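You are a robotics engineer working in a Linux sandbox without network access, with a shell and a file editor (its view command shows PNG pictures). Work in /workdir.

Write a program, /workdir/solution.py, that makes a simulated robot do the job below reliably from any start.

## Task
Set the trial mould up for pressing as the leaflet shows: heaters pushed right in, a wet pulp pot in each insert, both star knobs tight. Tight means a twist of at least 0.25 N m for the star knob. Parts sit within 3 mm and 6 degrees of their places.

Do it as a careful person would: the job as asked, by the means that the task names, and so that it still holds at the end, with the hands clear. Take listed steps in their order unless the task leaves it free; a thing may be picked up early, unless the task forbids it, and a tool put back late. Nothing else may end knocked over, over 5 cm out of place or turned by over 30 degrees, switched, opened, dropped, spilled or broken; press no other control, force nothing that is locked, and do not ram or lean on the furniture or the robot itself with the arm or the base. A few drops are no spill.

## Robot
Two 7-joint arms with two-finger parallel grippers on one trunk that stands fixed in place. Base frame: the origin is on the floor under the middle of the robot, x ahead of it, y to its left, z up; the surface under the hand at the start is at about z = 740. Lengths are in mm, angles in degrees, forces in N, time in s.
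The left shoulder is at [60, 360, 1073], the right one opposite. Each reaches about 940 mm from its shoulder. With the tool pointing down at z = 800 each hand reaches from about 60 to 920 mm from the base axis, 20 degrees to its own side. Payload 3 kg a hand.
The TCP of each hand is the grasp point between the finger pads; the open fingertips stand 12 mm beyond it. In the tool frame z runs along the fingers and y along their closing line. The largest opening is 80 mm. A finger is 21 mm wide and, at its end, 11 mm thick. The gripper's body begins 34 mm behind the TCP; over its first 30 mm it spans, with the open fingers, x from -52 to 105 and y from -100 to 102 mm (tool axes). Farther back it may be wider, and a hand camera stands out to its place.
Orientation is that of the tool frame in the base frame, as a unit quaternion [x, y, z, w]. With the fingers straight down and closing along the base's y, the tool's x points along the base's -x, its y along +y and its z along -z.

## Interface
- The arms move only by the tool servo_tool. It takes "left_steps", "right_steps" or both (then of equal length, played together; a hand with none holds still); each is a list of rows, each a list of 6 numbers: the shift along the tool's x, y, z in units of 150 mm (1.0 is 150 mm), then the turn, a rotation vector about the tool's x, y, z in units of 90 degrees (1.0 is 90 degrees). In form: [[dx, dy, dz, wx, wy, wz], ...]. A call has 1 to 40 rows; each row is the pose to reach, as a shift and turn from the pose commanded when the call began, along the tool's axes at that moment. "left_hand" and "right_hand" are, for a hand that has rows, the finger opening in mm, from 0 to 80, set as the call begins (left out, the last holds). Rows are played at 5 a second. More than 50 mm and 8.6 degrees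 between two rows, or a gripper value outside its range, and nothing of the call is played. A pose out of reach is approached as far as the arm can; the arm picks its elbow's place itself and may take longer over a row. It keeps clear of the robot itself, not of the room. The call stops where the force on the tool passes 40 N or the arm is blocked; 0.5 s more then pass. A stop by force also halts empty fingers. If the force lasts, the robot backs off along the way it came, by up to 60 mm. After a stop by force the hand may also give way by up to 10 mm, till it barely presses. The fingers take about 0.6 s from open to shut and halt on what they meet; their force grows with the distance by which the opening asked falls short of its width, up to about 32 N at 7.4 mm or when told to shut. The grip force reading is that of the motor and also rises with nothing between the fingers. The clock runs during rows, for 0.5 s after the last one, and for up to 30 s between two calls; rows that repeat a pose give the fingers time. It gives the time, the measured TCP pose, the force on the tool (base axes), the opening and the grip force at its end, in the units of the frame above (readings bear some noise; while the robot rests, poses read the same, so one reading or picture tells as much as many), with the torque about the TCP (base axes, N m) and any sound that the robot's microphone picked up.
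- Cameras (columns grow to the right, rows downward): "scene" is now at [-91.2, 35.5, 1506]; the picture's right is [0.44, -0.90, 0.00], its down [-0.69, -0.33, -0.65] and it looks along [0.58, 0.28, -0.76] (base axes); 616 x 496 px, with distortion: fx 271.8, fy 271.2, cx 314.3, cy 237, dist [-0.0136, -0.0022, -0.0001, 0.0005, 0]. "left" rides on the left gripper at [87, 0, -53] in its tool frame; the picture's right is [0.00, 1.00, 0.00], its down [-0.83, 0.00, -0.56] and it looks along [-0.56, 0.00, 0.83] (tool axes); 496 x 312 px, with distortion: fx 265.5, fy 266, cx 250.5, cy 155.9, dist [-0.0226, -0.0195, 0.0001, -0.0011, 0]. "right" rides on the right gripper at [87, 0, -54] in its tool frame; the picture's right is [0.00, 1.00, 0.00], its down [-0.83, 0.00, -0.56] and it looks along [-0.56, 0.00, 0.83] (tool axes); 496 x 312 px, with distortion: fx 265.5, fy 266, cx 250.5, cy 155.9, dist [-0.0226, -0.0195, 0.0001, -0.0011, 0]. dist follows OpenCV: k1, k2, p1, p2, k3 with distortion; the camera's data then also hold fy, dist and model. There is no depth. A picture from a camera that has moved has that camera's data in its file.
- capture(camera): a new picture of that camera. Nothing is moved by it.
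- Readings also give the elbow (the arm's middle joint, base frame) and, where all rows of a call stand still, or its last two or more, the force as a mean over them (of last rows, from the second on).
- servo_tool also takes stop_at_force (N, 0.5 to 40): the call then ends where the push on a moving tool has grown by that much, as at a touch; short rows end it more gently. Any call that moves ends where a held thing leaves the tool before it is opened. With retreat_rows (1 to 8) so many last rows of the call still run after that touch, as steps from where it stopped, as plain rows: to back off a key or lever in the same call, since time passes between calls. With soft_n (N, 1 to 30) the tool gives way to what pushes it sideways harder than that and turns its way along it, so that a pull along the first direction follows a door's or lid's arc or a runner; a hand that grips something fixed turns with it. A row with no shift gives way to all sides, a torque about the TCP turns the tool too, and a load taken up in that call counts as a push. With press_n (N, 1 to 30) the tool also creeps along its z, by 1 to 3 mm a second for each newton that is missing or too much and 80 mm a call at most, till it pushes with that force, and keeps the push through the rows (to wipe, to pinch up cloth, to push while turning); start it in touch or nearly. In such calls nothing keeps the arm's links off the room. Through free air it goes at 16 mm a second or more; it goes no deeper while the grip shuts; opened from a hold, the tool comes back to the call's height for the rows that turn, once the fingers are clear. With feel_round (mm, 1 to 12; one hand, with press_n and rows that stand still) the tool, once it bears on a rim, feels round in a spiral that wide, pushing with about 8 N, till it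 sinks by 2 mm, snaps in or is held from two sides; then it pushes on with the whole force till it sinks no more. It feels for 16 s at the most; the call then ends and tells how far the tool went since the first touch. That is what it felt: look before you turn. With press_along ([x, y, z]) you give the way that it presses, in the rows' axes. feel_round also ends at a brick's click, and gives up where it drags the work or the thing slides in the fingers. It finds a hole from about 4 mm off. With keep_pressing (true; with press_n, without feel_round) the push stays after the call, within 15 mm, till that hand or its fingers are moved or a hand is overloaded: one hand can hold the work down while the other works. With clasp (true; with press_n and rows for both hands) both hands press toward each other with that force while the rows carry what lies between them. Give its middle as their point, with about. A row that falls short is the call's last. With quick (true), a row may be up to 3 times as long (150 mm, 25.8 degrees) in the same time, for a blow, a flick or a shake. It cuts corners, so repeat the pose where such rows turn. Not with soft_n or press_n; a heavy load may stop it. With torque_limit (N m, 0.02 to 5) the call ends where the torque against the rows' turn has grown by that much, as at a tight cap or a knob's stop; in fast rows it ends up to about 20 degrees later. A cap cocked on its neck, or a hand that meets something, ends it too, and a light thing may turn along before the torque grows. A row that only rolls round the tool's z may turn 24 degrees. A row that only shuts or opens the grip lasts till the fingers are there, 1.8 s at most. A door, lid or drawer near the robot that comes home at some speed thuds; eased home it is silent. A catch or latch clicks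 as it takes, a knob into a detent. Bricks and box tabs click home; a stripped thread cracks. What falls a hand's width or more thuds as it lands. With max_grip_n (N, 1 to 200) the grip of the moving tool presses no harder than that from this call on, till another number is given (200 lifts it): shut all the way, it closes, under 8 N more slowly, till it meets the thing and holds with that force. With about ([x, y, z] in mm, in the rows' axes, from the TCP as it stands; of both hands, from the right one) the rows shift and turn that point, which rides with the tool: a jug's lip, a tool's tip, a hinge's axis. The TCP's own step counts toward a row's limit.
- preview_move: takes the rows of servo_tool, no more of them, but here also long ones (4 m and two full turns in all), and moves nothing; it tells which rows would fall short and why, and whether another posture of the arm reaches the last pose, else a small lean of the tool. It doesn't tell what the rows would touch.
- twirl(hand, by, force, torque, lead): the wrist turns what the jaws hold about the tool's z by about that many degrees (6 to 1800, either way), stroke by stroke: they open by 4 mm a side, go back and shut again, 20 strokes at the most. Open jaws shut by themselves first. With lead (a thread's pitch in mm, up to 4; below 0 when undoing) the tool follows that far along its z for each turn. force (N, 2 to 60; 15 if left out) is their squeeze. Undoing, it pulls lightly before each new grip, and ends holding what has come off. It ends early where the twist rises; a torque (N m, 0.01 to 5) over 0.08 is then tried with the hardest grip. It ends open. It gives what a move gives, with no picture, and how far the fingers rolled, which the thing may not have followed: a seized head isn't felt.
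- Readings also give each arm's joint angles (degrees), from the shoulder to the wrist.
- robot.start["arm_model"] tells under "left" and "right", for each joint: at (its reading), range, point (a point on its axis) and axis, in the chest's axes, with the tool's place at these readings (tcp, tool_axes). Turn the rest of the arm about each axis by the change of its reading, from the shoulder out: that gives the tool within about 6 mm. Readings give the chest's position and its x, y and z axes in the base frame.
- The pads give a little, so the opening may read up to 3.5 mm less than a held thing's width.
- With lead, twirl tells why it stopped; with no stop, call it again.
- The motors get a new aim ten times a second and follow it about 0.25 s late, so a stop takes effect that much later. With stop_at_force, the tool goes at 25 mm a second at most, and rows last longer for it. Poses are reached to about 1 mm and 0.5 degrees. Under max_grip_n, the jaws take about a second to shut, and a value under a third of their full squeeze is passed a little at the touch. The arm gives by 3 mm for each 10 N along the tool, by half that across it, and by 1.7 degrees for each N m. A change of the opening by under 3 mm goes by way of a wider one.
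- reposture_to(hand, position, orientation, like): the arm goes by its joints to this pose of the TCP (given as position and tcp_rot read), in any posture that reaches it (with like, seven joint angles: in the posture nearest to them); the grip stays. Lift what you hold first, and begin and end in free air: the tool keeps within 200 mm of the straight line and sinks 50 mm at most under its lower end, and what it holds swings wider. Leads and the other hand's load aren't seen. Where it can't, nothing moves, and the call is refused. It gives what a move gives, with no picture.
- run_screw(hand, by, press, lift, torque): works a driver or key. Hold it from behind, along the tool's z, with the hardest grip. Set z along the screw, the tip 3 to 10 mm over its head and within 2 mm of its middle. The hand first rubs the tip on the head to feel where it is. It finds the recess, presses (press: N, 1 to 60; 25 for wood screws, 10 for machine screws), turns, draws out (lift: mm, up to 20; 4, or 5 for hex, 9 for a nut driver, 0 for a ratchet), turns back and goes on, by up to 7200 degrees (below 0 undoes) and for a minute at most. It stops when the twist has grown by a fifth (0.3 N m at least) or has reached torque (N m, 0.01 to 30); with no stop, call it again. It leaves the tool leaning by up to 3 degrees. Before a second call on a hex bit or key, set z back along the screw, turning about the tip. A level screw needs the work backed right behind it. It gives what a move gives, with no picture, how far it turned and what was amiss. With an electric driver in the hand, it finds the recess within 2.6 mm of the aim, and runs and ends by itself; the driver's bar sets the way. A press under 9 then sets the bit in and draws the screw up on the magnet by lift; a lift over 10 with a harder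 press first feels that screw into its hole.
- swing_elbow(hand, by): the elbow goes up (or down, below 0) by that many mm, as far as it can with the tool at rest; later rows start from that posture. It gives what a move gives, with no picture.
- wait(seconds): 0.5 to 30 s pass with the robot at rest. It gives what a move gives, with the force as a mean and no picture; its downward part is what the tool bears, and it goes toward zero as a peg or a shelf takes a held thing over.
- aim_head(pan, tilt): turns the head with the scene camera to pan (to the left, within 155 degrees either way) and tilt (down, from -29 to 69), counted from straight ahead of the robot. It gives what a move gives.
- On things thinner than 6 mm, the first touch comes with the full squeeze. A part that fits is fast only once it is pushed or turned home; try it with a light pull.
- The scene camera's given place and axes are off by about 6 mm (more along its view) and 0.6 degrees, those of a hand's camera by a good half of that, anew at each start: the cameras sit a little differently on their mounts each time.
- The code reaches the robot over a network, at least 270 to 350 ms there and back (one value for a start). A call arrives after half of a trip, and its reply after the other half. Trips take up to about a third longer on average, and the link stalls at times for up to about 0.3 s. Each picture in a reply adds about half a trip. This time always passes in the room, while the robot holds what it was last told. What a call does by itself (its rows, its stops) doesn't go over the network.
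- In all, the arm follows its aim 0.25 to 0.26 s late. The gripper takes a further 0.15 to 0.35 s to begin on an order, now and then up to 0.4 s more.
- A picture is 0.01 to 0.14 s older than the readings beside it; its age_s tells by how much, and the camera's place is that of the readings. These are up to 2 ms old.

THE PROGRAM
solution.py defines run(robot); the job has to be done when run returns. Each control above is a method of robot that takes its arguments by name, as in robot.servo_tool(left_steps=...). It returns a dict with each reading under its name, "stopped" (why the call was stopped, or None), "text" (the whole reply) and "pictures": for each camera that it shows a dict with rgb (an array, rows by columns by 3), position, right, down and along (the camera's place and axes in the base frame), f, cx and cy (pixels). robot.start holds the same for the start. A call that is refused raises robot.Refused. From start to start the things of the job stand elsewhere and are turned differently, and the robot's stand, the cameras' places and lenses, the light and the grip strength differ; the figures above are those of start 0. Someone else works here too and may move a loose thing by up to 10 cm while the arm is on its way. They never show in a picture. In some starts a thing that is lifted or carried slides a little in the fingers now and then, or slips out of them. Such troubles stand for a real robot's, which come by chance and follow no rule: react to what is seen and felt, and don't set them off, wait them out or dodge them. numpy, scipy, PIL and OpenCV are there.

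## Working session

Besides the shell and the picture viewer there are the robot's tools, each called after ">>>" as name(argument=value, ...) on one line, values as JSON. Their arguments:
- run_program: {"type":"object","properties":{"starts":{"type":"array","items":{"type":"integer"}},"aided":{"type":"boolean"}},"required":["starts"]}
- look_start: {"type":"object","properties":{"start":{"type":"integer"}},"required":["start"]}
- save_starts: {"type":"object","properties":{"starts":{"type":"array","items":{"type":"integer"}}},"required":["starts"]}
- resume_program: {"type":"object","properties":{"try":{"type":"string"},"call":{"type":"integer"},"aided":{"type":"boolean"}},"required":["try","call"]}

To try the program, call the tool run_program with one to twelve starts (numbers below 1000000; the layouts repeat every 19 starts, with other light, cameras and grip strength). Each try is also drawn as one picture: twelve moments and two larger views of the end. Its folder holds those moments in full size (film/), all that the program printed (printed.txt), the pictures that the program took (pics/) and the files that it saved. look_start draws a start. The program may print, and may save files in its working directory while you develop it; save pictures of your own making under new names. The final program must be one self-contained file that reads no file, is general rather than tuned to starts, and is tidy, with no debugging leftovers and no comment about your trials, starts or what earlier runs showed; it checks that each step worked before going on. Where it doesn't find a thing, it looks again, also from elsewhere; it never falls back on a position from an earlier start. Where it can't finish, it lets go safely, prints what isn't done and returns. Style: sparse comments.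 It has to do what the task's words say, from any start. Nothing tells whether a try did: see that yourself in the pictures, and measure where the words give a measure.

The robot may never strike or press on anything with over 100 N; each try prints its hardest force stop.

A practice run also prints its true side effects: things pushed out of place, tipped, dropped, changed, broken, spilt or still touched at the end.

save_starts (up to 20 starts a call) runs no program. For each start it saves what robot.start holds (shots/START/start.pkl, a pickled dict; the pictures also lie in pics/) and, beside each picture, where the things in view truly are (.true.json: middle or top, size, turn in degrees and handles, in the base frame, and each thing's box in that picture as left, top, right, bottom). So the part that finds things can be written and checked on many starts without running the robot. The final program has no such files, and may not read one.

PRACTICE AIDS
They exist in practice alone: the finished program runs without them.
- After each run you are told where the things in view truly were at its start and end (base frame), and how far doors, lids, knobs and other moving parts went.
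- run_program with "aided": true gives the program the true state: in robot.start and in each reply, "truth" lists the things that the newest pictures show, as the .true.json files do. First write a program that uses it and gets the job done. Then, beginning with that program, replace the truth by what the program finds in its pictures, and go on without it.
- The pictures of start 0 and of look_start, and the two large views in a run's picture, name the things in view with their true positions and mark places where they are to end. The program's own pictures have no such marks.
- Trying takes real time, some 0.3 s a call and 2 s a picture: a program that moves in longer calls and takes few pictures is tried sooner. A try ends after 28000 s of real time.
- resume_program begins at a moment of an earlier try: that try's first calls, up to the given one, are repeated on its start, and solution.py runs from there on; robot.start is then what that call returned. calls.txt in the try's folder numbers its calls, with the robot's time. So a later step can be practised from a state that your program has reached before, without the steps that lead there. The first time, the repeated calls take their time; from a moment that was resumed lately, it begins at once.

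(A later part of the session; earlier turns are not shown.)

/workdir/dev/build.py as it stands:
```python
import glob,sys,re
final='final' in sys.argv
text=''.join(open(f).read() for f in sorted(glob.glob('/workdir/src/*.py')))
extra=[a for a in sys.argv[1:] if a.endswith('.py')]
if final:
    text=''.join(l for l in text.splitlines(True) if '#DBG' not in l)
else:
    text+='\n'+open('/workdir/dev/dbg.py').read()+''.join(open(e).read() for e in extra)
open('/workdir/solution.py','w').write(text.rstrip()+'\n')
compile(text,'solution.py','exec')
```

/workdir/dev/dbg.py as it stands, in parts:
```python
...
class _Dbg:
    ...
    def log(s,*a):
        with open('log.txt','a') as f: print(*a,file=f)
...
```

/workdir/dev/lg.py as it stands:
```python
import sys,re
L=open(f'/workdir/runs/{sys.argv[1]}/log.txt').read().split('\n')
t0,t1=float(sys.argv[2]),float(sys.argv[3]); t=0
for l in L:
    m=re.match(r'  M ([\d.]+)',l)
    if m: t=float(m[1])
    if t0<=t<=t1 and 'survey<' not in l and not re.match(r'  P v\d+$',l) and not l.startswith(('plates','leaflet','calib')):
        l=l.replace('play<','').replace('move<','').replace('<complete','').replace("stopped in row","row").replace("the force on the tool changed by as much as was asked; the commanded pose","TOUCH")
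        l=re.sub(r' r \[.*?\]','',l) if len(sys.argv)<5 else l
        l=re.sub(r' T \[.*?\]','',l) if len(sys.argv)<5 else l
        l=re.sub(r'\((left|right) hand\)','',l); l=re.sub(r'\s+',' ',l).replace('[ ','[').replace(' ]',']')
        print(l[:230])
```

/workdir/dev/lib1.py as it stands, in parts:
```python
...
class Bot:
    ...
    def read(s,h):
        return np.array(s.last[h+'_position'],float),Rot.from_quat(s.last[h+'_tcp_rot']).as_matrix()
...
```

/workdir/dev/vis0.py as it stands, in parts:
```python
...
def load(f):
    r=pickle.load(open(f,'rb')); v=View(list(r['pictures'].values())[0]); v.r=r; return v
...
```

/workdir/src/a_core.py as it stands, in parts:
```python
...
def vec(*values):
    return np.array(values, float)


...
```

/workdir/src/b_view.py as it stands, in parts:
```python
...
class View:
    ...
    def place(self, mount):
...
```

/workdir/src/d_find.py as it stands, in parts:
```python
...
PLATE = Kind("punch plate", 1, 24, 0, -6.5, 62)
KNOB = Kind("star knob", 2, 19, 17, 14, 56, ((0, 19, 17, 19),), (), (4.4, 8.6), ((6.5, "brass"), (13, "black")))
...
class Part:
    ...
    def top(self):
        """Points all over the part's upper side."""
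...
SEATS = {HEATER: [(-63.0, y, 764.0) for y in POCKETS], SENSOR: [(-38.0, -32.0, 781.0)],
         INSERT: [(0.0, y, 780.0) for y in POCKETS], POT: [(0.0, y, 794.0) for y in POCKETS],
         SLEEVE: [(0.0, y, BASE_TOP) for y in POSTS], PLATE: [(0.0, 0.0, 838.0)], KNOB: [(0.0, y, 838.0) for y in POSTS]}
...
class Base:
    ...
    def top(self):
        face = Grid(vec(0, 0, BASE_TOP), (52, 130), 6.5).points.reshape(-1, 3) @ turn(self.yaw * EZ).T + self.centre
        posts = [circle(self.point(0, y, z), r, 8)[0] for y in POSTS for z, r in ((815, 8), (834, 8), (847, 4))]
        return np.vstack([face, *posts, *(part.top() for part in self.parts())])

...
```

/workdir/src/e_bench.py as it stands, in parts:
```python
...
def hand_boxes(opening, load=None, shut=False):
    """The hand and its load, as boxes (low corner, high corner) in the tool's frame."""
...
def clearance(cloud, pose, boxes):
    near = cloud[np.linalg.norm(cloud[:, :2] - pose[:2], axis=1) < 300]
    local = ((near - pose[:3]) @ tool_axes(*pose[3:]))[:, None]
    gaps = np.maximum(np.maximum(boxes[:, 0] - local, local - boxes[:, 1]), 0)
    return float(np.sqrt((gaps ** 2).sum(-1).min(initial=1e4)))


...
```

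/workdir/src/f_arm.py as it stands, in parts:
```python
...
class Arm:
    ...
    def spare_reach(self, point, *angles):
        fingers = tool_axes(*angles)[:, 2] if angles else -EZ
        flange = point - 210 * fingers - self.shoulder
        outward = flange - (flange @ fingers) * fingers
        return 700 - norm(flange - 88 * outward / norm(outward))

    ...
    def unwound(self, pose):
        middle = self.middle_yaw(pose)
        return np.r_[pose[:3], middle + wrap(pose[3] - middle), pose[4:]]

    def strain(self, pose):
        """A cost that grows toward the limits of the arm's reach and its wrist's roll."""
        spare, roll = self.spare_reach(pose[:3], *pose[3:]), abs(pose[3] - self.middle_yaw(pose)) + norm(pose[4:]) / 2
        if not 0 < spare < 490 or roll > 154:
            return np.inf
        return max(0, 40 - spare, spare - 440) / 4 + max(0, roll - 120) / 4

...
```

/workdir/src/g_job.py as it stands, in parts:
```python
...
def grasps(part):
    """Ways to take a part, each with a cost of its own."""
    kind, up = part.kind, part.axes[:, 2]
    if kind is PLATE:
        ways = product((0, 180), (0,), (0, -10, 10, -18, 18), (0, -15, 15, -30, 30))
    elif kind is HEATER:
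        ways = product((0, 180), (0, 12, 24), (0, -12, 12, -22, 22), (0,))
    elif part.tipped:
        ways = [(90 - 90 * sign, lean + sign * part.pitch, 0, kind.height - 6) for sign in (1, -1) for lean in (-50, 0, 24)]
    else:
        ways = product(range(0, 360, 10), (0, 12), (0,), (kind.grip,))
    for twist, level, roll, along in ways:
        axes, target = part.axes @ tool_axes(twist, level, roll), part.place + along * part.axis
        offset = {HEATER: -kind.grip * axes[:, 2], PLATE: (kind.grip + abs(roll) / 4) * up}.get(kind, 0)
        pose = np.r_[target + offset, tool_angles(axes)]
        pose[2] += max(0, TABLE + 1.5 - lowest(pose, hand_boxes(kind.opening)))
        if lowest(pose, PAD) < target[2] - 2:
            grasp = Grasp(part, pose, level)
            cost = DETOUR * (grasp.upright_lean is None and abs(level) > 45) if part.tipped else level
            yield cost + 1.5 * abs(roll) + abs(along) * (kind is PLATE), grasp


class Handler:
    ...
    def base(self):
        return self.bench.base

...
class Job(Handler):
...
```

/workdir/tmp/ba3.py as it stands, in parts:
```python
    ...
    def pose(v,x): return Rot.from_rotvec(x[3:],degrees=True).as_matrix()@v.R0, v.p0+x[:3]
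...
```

View /workdir/tmp/m.png

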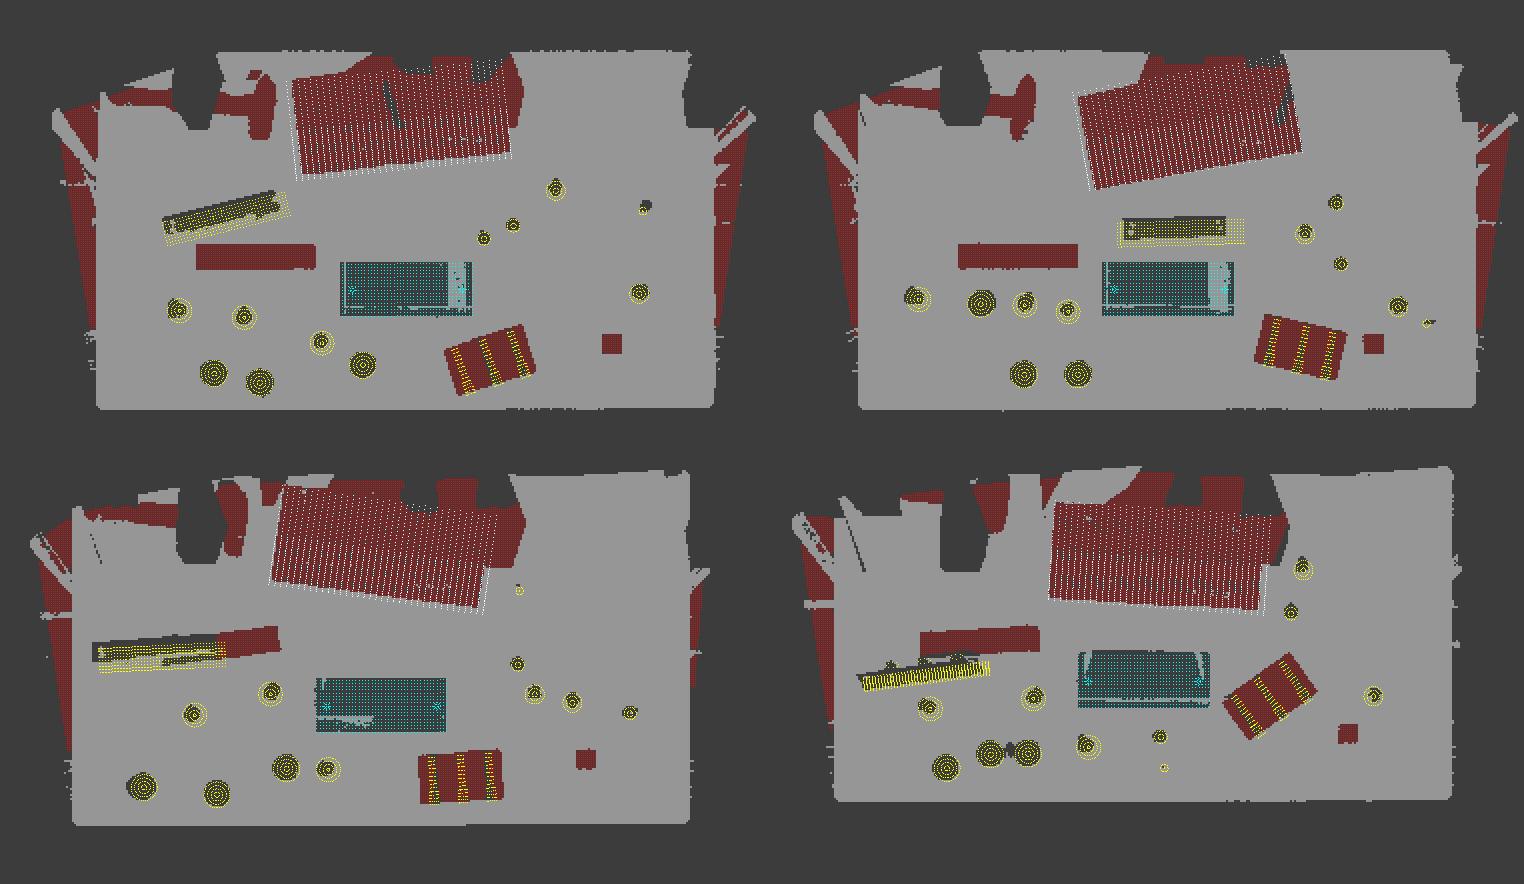

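```bash
cd /workdir && python3 - <<'E'
import re,glob
exec(open('/workdir/tmp/smoke.py').read().split('for run in')[0])
j=Job(R); out=[]
for f in glob.glob('runs/02[0-3]*/log.txt'):
    for l in open(f):
        m=re.match(r'  M [\d.]+ (l|r) (\S+) aim \[(.*?)\] (\S+) (\S+) d \[(.*?)\]',l)
        if m:
            a=j.arms[m[1]=='r']; p=vec(*map(float,m[3].split())); s=a.spare_reach(p,float(m[4]),float(m[5]),0)
            if s>480: out.append((round(s),f[5:16],p,m[4],m[6],m[2][:30]))
out.sort(key=lambda x:-x[0])
for o in out[:12]: print(o)
b=pickle.load(open('tmp/b_023_start32.pkl','rb')) if False else None
E
cat > tmp/s3.py <<'E'
exec(open('/workdir/tmp/smoke.py').read().split('for run in')[0])
for run,kind,k in (('023_start32',PLATE,0),('023_start35',PLATE,0),('020_start20',KNOB,1)):
    b=pickle.load(open(f'/workdir/tmp/b_{run}.pkl','rb')); j=Job(R); j.bench=b
    ps=[p for p in b.parts if p.kind.name==kind.name]; p=max(ps,key=lambda p:p.place[0]); 
    for q in b.parts: q.kind={k.name:k for k in SEATS}[q.kind.name]
    boxes=hand_boxes(kind.opening)
    print(run,p.place)
    for c,g in grasps(p):
        if kind is PLATE and c>20 or kind is KNOB and (g.level==0 or g.pose[3]<0): continue
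        print('  ',round(c),g.pose,[round(clearance(cl,g.pose,boxes)) for cl in (b.base.top(),b.wall,b.clutter,np.vstack([q.top() for q in b.parts if q is not p]))],[round(min(a.strain(a.unwound(g.pose)),99)) for a in j.arms])
E
python3 tmp/s3.py
```

```text
(514, '023_start33', array([323., 411., 818.]), '-90', '-0.9 -1.6 -0.6', 'play<move<travel<pick')
(511, '023_start33', array([324., 412., 810.]), '-90', '0.1 0.5 0.3', 'play<move<pick<fetch')
(507, '023_start35', array([334., 332., 818.]), '-90', ' 0.4 -0.   0.7', 'play<move<travel<pick')
(504, '023_start35', array([336., 332., 810.]), '-90', '-0.7 -0.7  1.3', 'play<move<pick<fetch')
(498, '023_start35', array([334., 439., 818.]), '-90', ' 0.7 -0.4 -1.8', 'play<move<travel<pick')
(496, '023_start33', array([324., 412., 770.]), '-90', '-0.6 -0.8 -0.6', 'play<touch<pick<fetch')
(496, '023_start33', array([324., 412., 770.]), '-90', '-0.7 -0.4 -0.4', 'play<grip<pick<fetch')
(493, '023_start35', array([337., 442., 810.]), '-90', '-0.8  0.6  0. ', 'play<move<pick<fetch')
(489, '023_start35', array([336., 332., 770.]), '-90', '-0.6 -0.4  0.4', 'play<touch<pick<fetch')
(489, '023_start35', array([336., 332., 770.]), '-90', '-0.8 -0.3  0.5', 'play<grip<pick<fetch')
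(482, '023_start33', array([ 330., -228.,  812.]), '-10', '-1.3 -0.1 -0.6', 'play<move<travel<pick')
(481, '023_start33', array([ 329., -230.,  804.]), '-10', '-0.  -0.4  0.2', 'play<move<pick<fetch')
023_start32 [646. 512. 777.]
   0 [646. 512. 770. -76.   0.   0.] [100, 100, 4, 81] [0, 99]
   15 [642. 526. 770. -76.   0.   0.] [100, 100, 4, 79] [0, 99]
   15 [650. 497. 770. -76.   0.   0.] [100, 87, 6, 81] [0, 99]
   15 [646. 512. 773. -76.   0. -10.] [100, 100, 6, 96] [0, 99]
   15 [646. 512. 773. -76.   0.  10.] [100, 100, 1, 72] [0, 99]
   0 [646. 512. 770. 104.  -0.  -0.] [100, 55, 4, 81] [4, 99]
   15 [642. 526. 770. 104.  -0.  -0.] [100, 69, 4, 81] [3, 99]
   15 [650. 497. 770. 104.  -0.  -0.] [100, 42, 6, 81] [4, 99]
   15 [646. 512. 773. 104.  -0. -10.] [100, 61, 1, 72] [5, 99]
   15 [646. 512. 773. 104.  -0.  10.] [100, 53, 6, 96] [5, 99]
023_start35 [617. 127. 779.]
   0 [617. 127. 773. -88.  -0.   0.] [2, 33, 38, 100] [0, 99]
   15 [617. 142. 773. -88.  -0.   0.] [2, 31, 38, 100] [0, 99]
   15 [618. 112. 773. -88.  -0.   0.] [3, 36, 39, 100] [0, 99]
   15 [617. 127. 775. -88.  -0. -10.] [8, 24, 22, 100] [0, 99]
   15 [617. 127. 775. -88.  -0.  10.] [0, 47, 59, 100] [0, 99]
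   0 [617. 127. 773.  92.   0.  -0.] [2, 33, 38, 100] [99, 0]
   15 [617. 142. 773.  92.   0.  -0.] [2, 31, 38, 100] [99, 2]
   15 [618. 112. 773.  92.   0.  -0.] [3, 36, 39, 100] [99, 0]
   15 [617. 127. 775.  92.   0. -10.] [0, 47, 59, 100] [99, 0]
   15 [617. 127. 775.  92.   0.  10.] [8, 24, 22, 100] [99, 6]
020_start20 [ 827. -119.  740.]
   12 [ 827. -119.  755.   -0.   12.    0.] [100, 0, 9, 0] [99, 7]
   12 [ 827. -119.  755.   10.   12.    0.] [100, 0, 12, 0] [99, 7]
   12 [ 827. -119.  755.   20.   12.    0.] [100, 0, 14, 0] [99, 7]
   12 [ 827. -119.  755.   30.   12.   -0.] [100, 0, 18, 2] [99, 7]
   12 [ 827. -119.  755.   40.   12.    0.] [100, 0, 22, 5] [99, 8]
   12 [ 827. -119.  755.   50.   12.    0.] [100, 0, 25, 6] [99, 8]
   12 [ 827. -119.  755.   60.   12.    0.] [100, 6, 31, 7] [99, 9]
   12 [ 827. -119.  755.   70.   12.    0.] [100, 12, 37, 10] [99, 99]
   12 [ 827. -119.  755.   80.   12.    0.] [100, 22, 33, 13] [99, 99]
   12 [ 827. -119.  755.   90.   12.    0.] [100, 26, 26, 16] [99, 99]
   12 [ 827. -119.  755.  100.   12.    0.] [100, 17, 23, 19] [99, 99]
   12 [ 827. -119.  755.  110.   12.    0.] [100, 9, 19, 25] [99, 99]
   12 [ 827. -119.  755.  120.   12.    0.] [100, 1, 14, 29] [99, 99]
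   12 [ 827. -119.  755.  130.   12.   -0.] [100, 0, 10, 34] [99, 99]
   12 [ 827. -119.  755.  140.   12.    0.] [100, 0, 7, 39] [99, 99]
   12 [ 827. -119.  755.  150.   12.    0.] [100, 0, 5, 42] [99, 99]
   12 [ 827. -119.  755.  160.   12.    0.] [100, 0, 5, 44] [99, 99]
   12 [ 827. -119.  755.  170.   12.    0.] [100, 0, 3, 44] [99, 99]
   12 [ 827. -119.  755.  180.   12.    0.] [100, 0, 0, 42] [99, 99]
```

```bash
cd /workdir && python3 - <<'E'
p='/workdir/src/f_arm.py'; s=open(p).read()
s=s.replace("0 < spare < 490","0 < spare < 545").replace("spare - 440) / 4","spare - 490) / 4")
open(p,'w').write(s)
p='/workdir/src/g_job.py'; s=open(p).read()
s=s.replace("product(range(0, 360, 10), (0, 12), (0,)","product(range(0, 360, 10), (0, 12, 24), (0,)")
open(p,'w').write(s)
E
python3 dev/build.py
```

```text
(no output)
```

>>> run_program(starts=[20,32,35], aided=true)

```text
start 20: the program ran to its end; ended at 3389 s after 635 calls; force stops 0; side effects: none; picture: runs/024_start20/film.png
truly, at the start (base frame, mm): cartridge heater middle [536.0, -7.0, 764.0], turned -55.0 degrees; cavity insert middle [461.0, 432.0, 760.0], turned -23.0 degrees; wet pulp pot middle [475.0, 312.0, 756.0], turned -50.0 degrees; cartridge heater middle [569.0, -55.0, 764.0], turned -55.0 degrees; cavity insert middle [460.0, 507.0, 760.0], turned -90.0 degrees; wet pulp pot middle [571.0, 420.0, 756.0], turned -58.0 degrees; cartridge heater middle [603.0, -102.0, 764.0], turned -55.0 degrees; cavity insert middle [431.0, 596.0, 760.0], turned -33.0 degrees; wet pulp pot middle [552.0, 627.0, 756.0], turned -67.0 degrees; heat sensor middle [432.0, 161.0, 759.0], turned 98.0 degrees; punch plate middle [630.0, 637.0, 758.0], turned -82.0 degrees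; stop sleeve middle [494.0, 167.0, 758.0], turned 18.0 degrees; stop sleeve middle [741.0, -95.0, 758.0], turned 96.0 degrees; star knob middle [574.0, -259.0, 749.0], turned -144.0 degrees; star knob middle [827.0, -118.0, 749.0], turned -69.0 degrees; mould base middle [605.0, 200.0, 794.0], turned -90.0 degrees
truly, at the end (base frame, mm): cartridge heater middle [577.0, 264.0, 764.0], turned -90.0 degrees; cavity insert middle [605.0, 136.0, 800.0], turned -23.0 degrees; cartridge heater middle [577.0, 136.0, 764.0], turned -90.0 degrees; cavity insert middle [605.0, 264.0, 800.0], turned -120.0 degrees; cartridge heater middle [577.0, 200.0, 764.0], turned -90.0 degrees; cavity insert middle [605.0, 200.0, 800.0], turned -32.0 degrees; heat sensor middle [566.0, 168.0, 800.0], turned 99.0 degrees; punch plate middle [605.0, 200.0, 818.0], turned -90.0 degrees; stop sleeve middle [605.0, 90.0, 810.0], turned -3.0 degrees; stop sleeve middle [604.0, 310.0, 810.0], turned -11.0 degrees; star knob middle [605.0, 90.0, 846.0], turned 23.0 degrees; star knob middle [605.0, 310.0, 847.0], turned -111.0 degrees; white sensor block middle [495.0, -210.0, 749.0], turned -90.0 degrees; white plate rest middle [684.0, 526.0, 758.0], turned -87.0 degrees
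536 SB the sleeve isn't seen in its seat
616 SB grasp failed
626 SB grasp failed
701 SB the sleeve doesn't go home
911 SB grasp failed
1128 SB no star knob is seen
1274 SB the star knob doesn't get tight
1827 SB the star knob doesn't get tight
2346 SB the star knob doesn't get tight
2865 SB the star knob doesn't get tight
3384 SB the star knob doesn't get tight
Stopped, as the star knob doesn't get tight. Not fitted: star knob.

start 32: the program ran to its end; ended at 2164 s after 975 calls; force stops 1, the hardest at 40 N; side effects: none; picture: runs/024_start32/film.png
truly, at the start (base frame, mm): cartridge heater middle [343.0, 37.0, 764.0], turned -73.0 degrees; cavity insert middle [356.0, 238.0, 760.0], turned 99.0 degrees; wet pulp pot middle [401.0, 321.0, 756.0], turned -122.0 degrees; cartridge heater middle [360.0, -18.0, 764.0], turned -73.0 degrees; cavity insert middle [320.0, 443.0, 760.0], turned 178.0 degrees; wet pulp pot middle [451.0, 476.0, 756.0], turned -111.0 degrees; cartridge heater middle [377.0, -74.0, 764.0], turned -73.0 degrees; cavity insert middle [339.0, 536.0, 760.0], turned -123.0 degrees; wet pulp pot middle [464.0, 605.0, 756.0], turned 138.0 degrees; heat sensor middle [663.0, -324.0, 759.0], turned 37.0 degrees; punch plate middle [647.0, 513.0, 760.0], turned -76.0 degrees; stop sleeve middle [633.0, -64.0, 758.0], turned -179.0 degrees; stop sleeve middle [607.0, -5.0, 758.0], turned 21.0 degrees; star knob middle [497.0, -316.0, 749.0], turned -172.0 degrees; star knob middle [704.0, -148.0, 749.0], turned 87.0 degrees; mould leaflet middle [849.0, 161.0, 873.0], turned -84.0 degrees
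truly, at the end (base frame, mm): cartridge heater middle [477.0, 86.0, 764.0], turned -90.0 degrees; cavity insert middle [505.0, 86.0, 800.0], turned 144.0 degrees; wet pulp pot middle [506.0, 86.0, 810.0], turned -123.0 degrees; cartridge heater middle [477.0, 150.0, 764.0], turned -90.0 degrees; cavity insert middle [506.0, 214.0, 800.0], turned 177.0 degrees; wet pulp pot middle [506.0, 150.0, 810.0], turned -101.0 degrees; cartridge heater middle [477.0, 214.0, 764.0], turned -90.0 degrees; cavity insert middle [505.0, 150.0, 800.0], turned -124.0 degrees; wet pulp pot middle [507.0, 214.0, 810.0], turned 136.0 degrees; heat sensor middle [466.0, 118.0, 800.0], turned 97.0 degrees; punch plate middle [795.0, 132.0, 760.0], turned -90.0 degrees; stop sleeve middle [505.0, 40.0, 810.0], turned -155.0 degrees; stop sleeve middle [505.0, 260.0, 810.0], turned -6.0 degrees; star knob middle [519.0, -411.0, 749.0], turned -169.0 degrees; star knob middle [704.0, -148.0, 749.0], turned 87.0 degrees; white sensor block middle [395.0, -260.0, 749.0], turned -90.0 degrees
201 SB the heater doesn't find its bore
283 SB the heater slipped from the fingers
348 SB grasp failed
357 SB grasp failed
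367 SB grasp failed
377 SB grasp failed
387 SB grasp failed
392 SB the heater can't be taken up
459 SB grasp failed
550 SB the heater sticks in its bore
640 SB grasp failed
831 SB grasp failed
844 SB grasp failed
858 SB grasp failed
868 SB grasp failed
1129 SB the sleeve slipped from the fingers
1130 SB the left arm stopped: stopped in row 1 (left hand): the held thing lef
1195 SB the sleeve slipped from the fingers
1260 SB grasp failed
1286 SB grasp failed
1294 SB grasp failed
1380 SB the punch plate doesn't go home
1585 SB the punch plate can't be taken up
1780 SB grasp failed
1781 SB the punch plate can't be taken up
1846 SB grasp failed
1857 SB grasp failed
1868 SB grasp failed
1881 SB grasp failed
1893 SB grasp failed
1905 SB grasp failed
1906 SB the punch plate can't be taken up
1966 SB grasp failed
1977 SB grasp failed
1991 SB grasp failed
2004 SB grasp failed
2017 SB grasp failed
2029 SB grasp failed
2030 SB the punch plate can't be taken up
2090 SB grasp failed
2101 SB grasp failed
2115 SB grasp failed
2129 SB grasp failed
2141 SB grasp failed
2152 SB grasp failed
2154 SB the punch plate can't be taken up
Stopped, as the punch plate can't be taken up. Not fitted: punch plate, star knob, star knob.

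start 35: the program ran to its end; ended at 1639 s after 699 calls; force stops 0; side effects: none; picture: runs/024_start35/film.png
truly, at the start (base frame, mm): cartridge heater middle [399.0, -58.0, 764.0], turned -103.0 degrees; cavity insert middle [336.0, 330.0, 760.0], turned -113.0 degrees; wet pulp pot middle [463.0, 352.0, 756.0], turned -136.0 degrees; cartridge heater middle [385.0, -115.0, 764.0], turned -103.0 degrees; cavity insert middle [337.0, 440.0, 760.0], turned 22.0 degrees; wet pulp pot middle [476.0, 438.0, 756.0], turned -64.0 degrees; cartridge heater middle [372.0, -171.0, 764.0], turned -103.0 degrees; cavity insert middle [476.0, 523.0, 760.0], turned 83.0 degrees; wet pulp pot middle [486.0, 650.0, 756.0], turned 76.0 degrees; heat sensor middle [438.0, -366.0, 759.0], turned -95.0 degrees; punch plate middle [618.0, 127.0, 760.0], turned -88.0 degrees; stop sleeve middle [676.0, -185.0, 758.0], turned 128.0 degrees; stop sleeve middle [555.0, -195.0, 758.0], turned -107.0 degrees; star knob middle [470.0, -309.0, 749.0], turned 104.0 degrees; star knob middle [616.0, -124.0, 749.0], turned -140.0 degrees; mould base middle [505.0, 150.0, 794.0], turned -90.0 degrees
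truly, at the end (base frame, mm): cartridge heater middle [477.0, 214.0, 764.0], turned -90.0 degrees; cavity insert middle [505.0, 150.0, 800.0], turned -124.0 degrees; wet pulp pot middle [507.0, 86.0, 810.0], turned -136.0 degrees; cartridge heater middle [477.0, 150.0, 764.0], turned -90.0 degrees; cavity insert middle [506.0, 214.0, 800.0], turned 21.0 degrees; wet pulp pot middle [506.0, 150.0, 810.0], turned -65.0 degrees; cartridge heater middle [477.0, 86.0, 764.0], turned -90.0 degrees; cavity insert middle [506.0, 86.0, 800.0], turned 113.0 degrees; wet pulp pot middle [507.0, 214.0, 810.0], turned 76.0 degrees; heat sensor middle [466.0, 118.0, 800.0], turned -83.0 degrees; punch plate middle [609.0, -135.0, 758.0], turned -72.0 degrees; stop sleeve middle [505.0, 260.0, 810.0], turned 133.0 degrees; stop sleeve middle [505.0, 40.0, 810.0], turned -48.0 degrees; star knob middle [470.0, -309.0, 749.0], turned 104.0 degrees; star knob middle [642.0, -111.0, 749.0], turned -131.0 degrees; white sensor block middle [395.0, -260.0, 749.0], turned -90.0 degrees
265 SB grasp failed
273 SB grasp failed
281 SB grasp failed
288 SB grasp failed
292 SB the left arm stopped: stopped in row 7 (left hand): the arm was blocke
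405 SB the insert doesn't go home
512 SB the left arm stopped: fell short
718 SB grasp failed
731 SB grasp failed
747 SB grasp failed
760 SB grasp failed
904 SB the punch plate doesn't go home
997 SB the punch plate isn't where it was
1200 SB the punch plate isn't where it was
1283 SB the punch plate isn't where it was
1438 SB the punch plate isn't where it was
1631 SB the punch plate can't be taken up
Stopped, as the punch plate can't be taken up. Not fitted: punch plate, star knob, star knob.
```

```bash
cd /workdir; python3 dev/lg.py 024_start35 250 295 | cut -c1-200; echo ......; python3 dev/lg.py 024_start35 365 406 | cut -c1-200; echo .....;  python3 dev/lg.py 024_start35 500 513 | cut -c1-220
```

```text
 M 250.0 l touch<fit_upright<advance aim [505.9 87.5 802.2] -90 -0 -0 d [0.2 -0.1 7.5] F [-0.4, 1.3, -4.5] w 51.8 40.1 ['row 7 : TOUCH now li']
 M 251.7 l set_fingers<release<fit_upright aim [505.9 87.5 809.7] -90 -0 -0 d [0.2 -0.1 0.] F [-0.3, 0.4, 0.2] w 66.0 0.1 
 M 253.5 l glide<rise aim [505.9 87.5 890.] -90 -0 -0 d [0.7 -0.3 0.8] F [0.0, 0.6, -0.2] w 66.0 0.1 
 M 254.5 l anchor<travel<view_base<inspect aim [505.9 87.5 890.] -90 -0 -0 d [0.6 -0.1 -0.5] F [0.8, 0.8, -0.2] w 66.0 0.2 
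 M 256.6 l travel<view_base aim [505.2 120.5 915.] -90 0 0 d [-0.8 -0.7 1.3] F [0.3, 0.4, 0.4] w 79.6 0.0 
 P v032 heater [477.0, 150.0, 764.0] y-90 t90 heater [477.0, 86.0, 764.0] y-90 t90 insert [505.0, 85.0, 800.0] y113 t0 sensor [466.0, 118.0, 800.0] y-96 t0 d base [505.0, 150.0, 794.0] y-90 t0
base fit [504.15 150.8 -0.12 -0.48] 0.97 95
misplaced insert [array([-0.37, 1.04, 0.])]
STEP 5 insert (0.0, 0.0, 780.0)
grasp left insert [334.33 439.07 770. -90. -0. 0.] 0 4
 M 262.4 l travel<pick aim [334.3 439.1 818.] -90 0 0 d [0.5 -0.6 0.3] F [0.0, -0.2, -0.4] w 71.8 0.2 
 P v033 insert [337.0, 440.0, 760.0] y22 t0
sight insert [336.12 440.86 740.] [1.79 1.79 0.] 0.98 [0. 0. 0.]
grasp left insert [336.12 440.86 770. -90. -0. 0.] 0 4
 M 264.4 l glide<pick aim [336.1 440.9 808.4] -90 0 0 d [-0.5 -2.2 9.1] F [0.1, 0.3, 0.0] w 71.8 0.1 ["left hand out of reach, approached as far as the arm can: row 2 (row 2: the arm would meet the ro
 M 265.4 l touch<pick<fetch aim [336.1 440.9 770.] -90 0 0 d [-1. -2.4 44.6] F [-0.1, 0.4, -0.3] w 71.8 0.1 ["left hand out of reach, approached as far as the arm can: row 1 (row 1: the arm would meet
SETBACK grasp failed
 M 266.4 l glide<pick aim [336.1 440.9 818.] -90 0 0 d [0.8 1.4 1.5] F [0.5, 0.2, 1.1] w 71.8 0.0 
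grasp left insert [336.12 440.86 770. -120. -0. 0.] 0 2
 M 267.7 l anchor<travel<pick<fetch aim [336.1 440.9 818.] -90 0 0 d [-1.3 0.8 0.3] F [0.4, 0.2, -0.7] w 71.8 0.0 
 M 269.9 l travel<pick aim [336.1 440.9 818.] -120 0 0 d [-0.9 0.4 0.5] F [1.3, 0.6, 0.4] w 71.8 0.2 
 P v034 insert [337.0, 440.0, 760.0] y22 t0
sight insert [336.28 441.62 740.] [0.16 0.76 0.] 0.9 [0. 0. 0.]
grasp left insert [336.28 441.62 770. -120. -0. 0.] 0 3
 M 272.0 l glide<pick aim [336.3 441.6 808.4] -120 0 0 d [0.5 -1.1 3.6] F [0.8, 0.3, 0.4] w 71.8 0.0 ["left hand out of reach, approached as far as the arm can: row 2 (row 2: the arm would meet the ro
 M 273.0 l touch<pick<fetch aim [336.3 441.6 770.] -120 0 0 d [0.6 -1. 42.] F [0.3, 0.2, -0.5] w 71.8 0.0 ["left hand out of reach, approached as far as the arm can: row 1 (row 1: the arm would meet t
SETBACK grasp failed
 M 274.0 l glide<pick aim [336.3 441.6 818.] -120 0 0 d [-0.4 0.5 1.2] F [0.5, 0.1, 0.4] w 71.8 0.3 
grasp left insert [336.28 441.62 770. -60. -0. 0.] 0 2
 M 277.6 l travel<pick aim [336.3 441.6 818.] -60 0 0 d [-1.1 1.1 2.5] F [0.2, 0.5, 0.6] w 71.8 0.0 
 P v035 insert [337.0, 440.0, 760.0] y22 t0
sight insert [335.65 441.52 740.] [-0.63 -0.1 0.] 0.94 [0. 0. 0.]
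grasp left insert [335.65 441.52 770. -60. -0. 0.] 0 3
 M 279.6 l glide<pick aim [335.7 441.5 808.4] -60 0 0 d [-0.1 0.9 6.8] F [1.1, -0.9, 0.7] w 71.8 0.0 ["left hand out of reach, approached as far as the arm can: row 2 (row 2: the arm would meet the ro
 M 280.7 l touch<pick<fetch aim [335.7 441.5 770.] -60 0 0 d [-0.4 1.6 43.3] F [0.4, 0.7, -0.3] w 71.8 0.1 ["left hand out of reach, approached as far as the arm can: row 1 (row 1: the arm would meet 
SETBACK grasp failed
 M 281.7 l glide<pick aim [335.7 441.5 818.] -60 0 0 d [1.2 -0.8 0.7] F [-0.2, 0.4, -0.8] w 71.8 0.0 
grasp left insert [335.65 441.52 770. -30. -0. 0.] 0 3
 M 284.5 l travel<pick aim [335.7 441.5 818.] -30 0 0 d [0.4 -0.5 -0.9] F [-0.9, 0.5, 1.5] w 71.8 0.0 
 P v036 insert [337.0, 440.0, 760.0] y22 t0
sight insert [334.87 441.2 740.] [-0.78 -0.32 0.] 0.92 [0. 0. 0.]
grasp left insert [334.87 441.2 770. -30. -0. 0.] 0 4
 M 286.6 l glide<pick aim [334.9 441.2 808.4] -30 0 0 d [1.2 -1.6 5.5] F [-0.3, 0.1, -0.9] w 71.8 0.0 ["left hand out of reach, approached as far as the arm can: row 2 (row 2: the arm would meet the r
 M 287.6 l touch<pick<fetch aim [334.9 441.2 770.] -30 0 0 d [1.2 -1.5 43.9] F [-0.4, 0.4, 0.7] w 71.8 0.1 ["left hand out of reach, approached as far as the arm can: row 1 (row 1: the arm would meet 
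SETBACK grasp failed
 M 288.6 l glide<pick aim [334.9 441.2 818.] -30 0 0 d [-0.2 1.6 1.7] F [-0.8, 0.4, -0.6] w 71.8 0.0 
grasp left insert [334.87 441.2 770. -150. -0. 0.] 0 4
 M 289.8 l anchor<travel<pick<fetch aim [334.9 441.2 818.] -30 0 0 d [-0.4 0.4 -1.] F [-0.1, 0.1, -0.3] w 71.8 0.1 
 M 292.0 l travel<pick aim [334.9 441.2 818.] -150 0 0 d [-0.5 0.8 -0.9] F [-0.6, -0.6, -0.2] w 71.8 0.1 ["row 7 : the arm was blocked (arm near the robot's body); the commanded pose is now the m"]
SETBACK the left arm stopped: row 7 : the arm was blocked (arm near the robot's body); the commanded pose is now the measured one
 M 293.4 l glide<rise aim [334.4 442. 867.1] -58 -0 0 d [0.6 0.7 1.8] F [-0.3, 0.1, -0.1] w 71.8 0.0 
......
 M 365.2 l touch<fit_upright<advance aim [504.2 141.5 802.4] -90 0 0 d [-0.2 -7.9 28.9] F [0.6, 0.8, -3.3] w 51.9 40.5 ['row 2 : TOUCH now li']
 M 366.8 l fit_upright<advance<persist aim [504.2 141.5 831.3] -90 0 0 d [0.1 -7.7 -0.3] F [0.0, 1.0, 6.7] w 51.9 40.4 
 M 368.1 l touch<fit_upright<advance aim [504.3 133.8 802.4] -90 0 -1 d [-0.2 0.2 28.8] F [-1.0, 0.3, -0.2] w 51.9 40.4 ['row 2 : TOUCH now li']
 M 385.3 l fit_upright<advance<persist aim [504.3 133.8 831.2] -90 0 -1 d [-6.9 -1.4 -1.2] F [2.2, -0.7, 4.5] w 51.9 39.7 ['the left tool went since the first touch: [-5.8, -0.6, 0.3]']
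 M 386.7 l touch<fit_upright<advance aim [497.4 132.4 802.4] -87 1 -1 d [0.2 0. 27.1] F [-0.3, 0.5, -3.0] w 51.9 39.8 ['row 3 : TOUCH now li']
 M 404.1 l fit_upright<advance<persist aim [497.4 132.4 829.5] -87 1 -1 d [-4. 1. -0.1] F [-1.6, -0.3, 3.5] w 51.9 40.0 ['the left tool went since the first touch: [-3.7, 0.5, -0.6]']
 M 405.4 l touch<fit_upright<advance aim [493.4 133.4 802.4] -86 1 -3 d [3.1 -1.2 27.2] F [1.3, 1.3, -0.9] w 51.9 40.1 ['row 2 : TOUCH now li']
SETBACK the insert doesn't go home
.....
 M 503.0 l travel<pick aim [335.9 440.2 818.] -150 0 0 d [-1.2 0.5 0.2] F [-0.8, 0.3, -0.5] w 72.0 0.0 
 P v070 insert [337.0, 440.0, 760.0] y22 t0
sight insert [337.05 440.27 740.] [1.12 0.05 0.] 0.95 [0. 0. 0.]
grasp left insert [337.05 440.27 770. -150. -0. 0.] 0 5
 M 505.0 l glide<pick aim [337.1 440.3 808.4] -150 0 0 d [-0.9 0.2 -0.1] F [-0.4, -0.5, -1.2] w 72.0 0.1 
 M 507.6 l touch<pick<fetch aim [337.1 440.3 770.] -150 0 0 d [-1.4 -0.6 -1.5] F [-0.1, 0.3, 0.7] w 72.0 0.1 
 M 509.6 l grip<pick<fetch aim [337.1 440.3 770.] -150 0 0 d [-1.3 -0.5 -1.3] F [0.6, 0.2, 0.0] w 51.4 40.1 
 P v071 insert [336.0, 440.0, 760.0] y22 t0
 M 511.8 l travel<present aim [504.5 213.9 900.] -90 0 0 d [-167.6 226.1 -96.8] F [1.3, -0.4, -4.5] w 51.4 40.1 ['left hand out of reach, approached as far as the arm can: row 3 (row 3: joint 4 at its end (1 is at the sh
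SETBACK the left arm stopped: fell short
```

```bash
cd /workdir && ls runs/024_start35 | head -20 | tr '\n' ' '; sed -n 100,104p runs/024_start35/calls.txt | cut -c1-400; python3 dev/lg.py 024_start35 330 366 x | cut -c1-330
```

```text
calls.txt film film.png log.txt pics printed.txt solution.py v001.pkl v002.pkl v003.pkl v004.pkl v005.pkl v006.pkl v007.pkl v008.pkl v009.pkl v010.pkl v011.pkl v012.pkl v013.pkl 100 213.4 s reposture_to
101 215.4 s servo_tool
102 215.8 s capture
103 222.5 s servo_tool
104 228.2 s servo_tool
 M 336.9 r travel<park aim [400. -500. 980.] -0 0 0 d [-1.8 -20.3 0.2] r [-0.1 0.2 0.] F [0.8, -0.3, -0.4] T [-0.02, 0.0, 0.01] w 20.4 0.0 
 M 343.2 l travel<view_base aim [504.4 185.2 915.] -90 0 0 d [1.1 -10.1 1.5] r [0. -0.2 -0.] F [0.3, -0.2, 0.6] T [-0.01, -0.01, 0.01] w 79.8 0.0 
 P v049 heater [477.0, 214.0, 764.0] y-90 t90 heater [477.0, 150.0, 764.0] y-90 t90 d base [505.0, 150.0, 794.0] y-90 t0
base fit [503.66 150.8 -0.17 -0.34] 0.96 96
misplaced insert []
grasp left insert [334.99 330.27 770. -90. -0. 0.] 0 6
 M 349.4 l travel<pick aim [335. 330.3 818.] -90 0 0 d [-0.9 -8.3 -1.1] r [-0.1 -0.2 0.3] F [0.2, -0.2, -0.1] T [0.01, -0.03, 0.03] w 71.9 0.1 
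 P v050 insert [336.0, 330.0, 760.0] y-113 t0
sight insert [334.78 332.14 740.] [-0.21 1.87 0.] 0.97 [0. 0. 0.]
grasp left insert [334.78 332.14 770. -90. -0. 0.] 0 6
 M 351.5 l glide<pick aim [334.8 332.1 808.4] -90 0 0 d [0. -7.8 0.4] r [-0.1 -0.2 0.3] F [0.2, -0.2, 0.2] T [0.02, 0.02, 0.02] w 71.9 0.0 
 M 354.1 l touch<pick<fetch aim [334.8 332.1 770.] -90 0 0 d [0.6 -9. -0.9] r [0.1 -0.1 -0.2] F [0.2, -0.4, -0.3] T [0.0, -0.05, 0.0] w 71.9 0.0 
 M 356.2 l grip<pick<fetch aim [334.8 332.1 770.] -90 0 0 d [0.1 -8.9 -0.6] r [-0.1 -0.1 -0.2] F [-0.4, 0.9, 0.1] T [0.0, -0.01, 0.01] w 51.9 39.8 
 P v051 insert [335.0, 331.0, 760.0] y-113 t0
 M 361.3 l travel<present aim [504.2 141.4 900.] -90 0 0 d [-0.3 -7.5 -0.8] r [0. 0. -0.2] F [-0.5, 0.2, -5.7] T [-0.03, 0.03, 0.0] w 51.9 40.0 
 P v052 insert [504.0, 141.0, 890.0] y-113 t0 heater [477.0, 150.0, 764.0] y-90 t90 sensor [466.0, 118.0, 800.0] y-96 t0 d base [505.0, 150.0, 794.0] y-90 t0
base fit [504.49 150.49 -0.05 -0.48] 0.91 42
 M 363.9 l glide<present aim [504.2 141.5 830.4] -90 0 0 d [-0.4 -8.6 -0.3] r [-0.1 0.1 0.1] F [0.3, -0.3, -4.3] T [-0.04, 0.0, 0.01] w 51.9 40.1 
 M 365.2 l touch<fit_upright<advance aim [504.2 141.5 802.4] -90 0 0 d [-0.2 -7.9 28.9] r [-0.2 0.5 0.1] F [0.6, 0.8, -3.3] T [-0.05, 0.08, -0.02] w 51.9 40.5 ['row 2 : TOUCH now li']
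```

```bash
cd /workdir && python3 - <<'E'
import pickle,glob
f=glob.glob('shots/*/start.pkl')[0]
s=pickle.load(open(f,'rb'))
for k,v in s['arm_model']['left'].items() if isinstance(s['arm_model']['left'],dict) else enumerate(s['arm_model']['left']): print(k,v)
print(s['text'])
E
grep -h "out of reach" runs/024*/log.txt | sed 's/.*out of reach/OOR/' | sort | uniq -c | sort -rn | head -20
```

```text
      4 OOR, approached as far as the arm can: row 9 (row 9: the arm is stretched; short by 13.0 m']
      4 OOR, approached as far as the arm can: row 9 (row 9: the arm is stretched; short by 12.0 m']
      4 OOR, approached as far as the arm can: row 2 (row 2: the arm would meet the robot's body; s"]
      4 OOR, approached as far as the arm can: row 1 (row 1: the arm would meet the robot's body; s"]
      2 OOR, approached as far as the arm can: row 9 (row 9: the arm is stretched; short by 9.0 mm']
      2 OOR, approached as far as the arm can: row 9 (row 9: the arm is stretched; short by 7.0 mm']
      2 OOR, approached as far as the arm can: row 9 (row 9: the arm is stretched; short by 15.0 m']
      2 OOR, approached as far as the arm can: row 9 (row 9: joint 1 at its end (1 is at the should']
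      1 OOR, approached as far as the arm can: row 3 (row 3: joint 4 at its end (1 is at the should']Traceback (most recent call last):
  File "<stdin>", line 4, in <module>
KeyError: 'arm_model'
```

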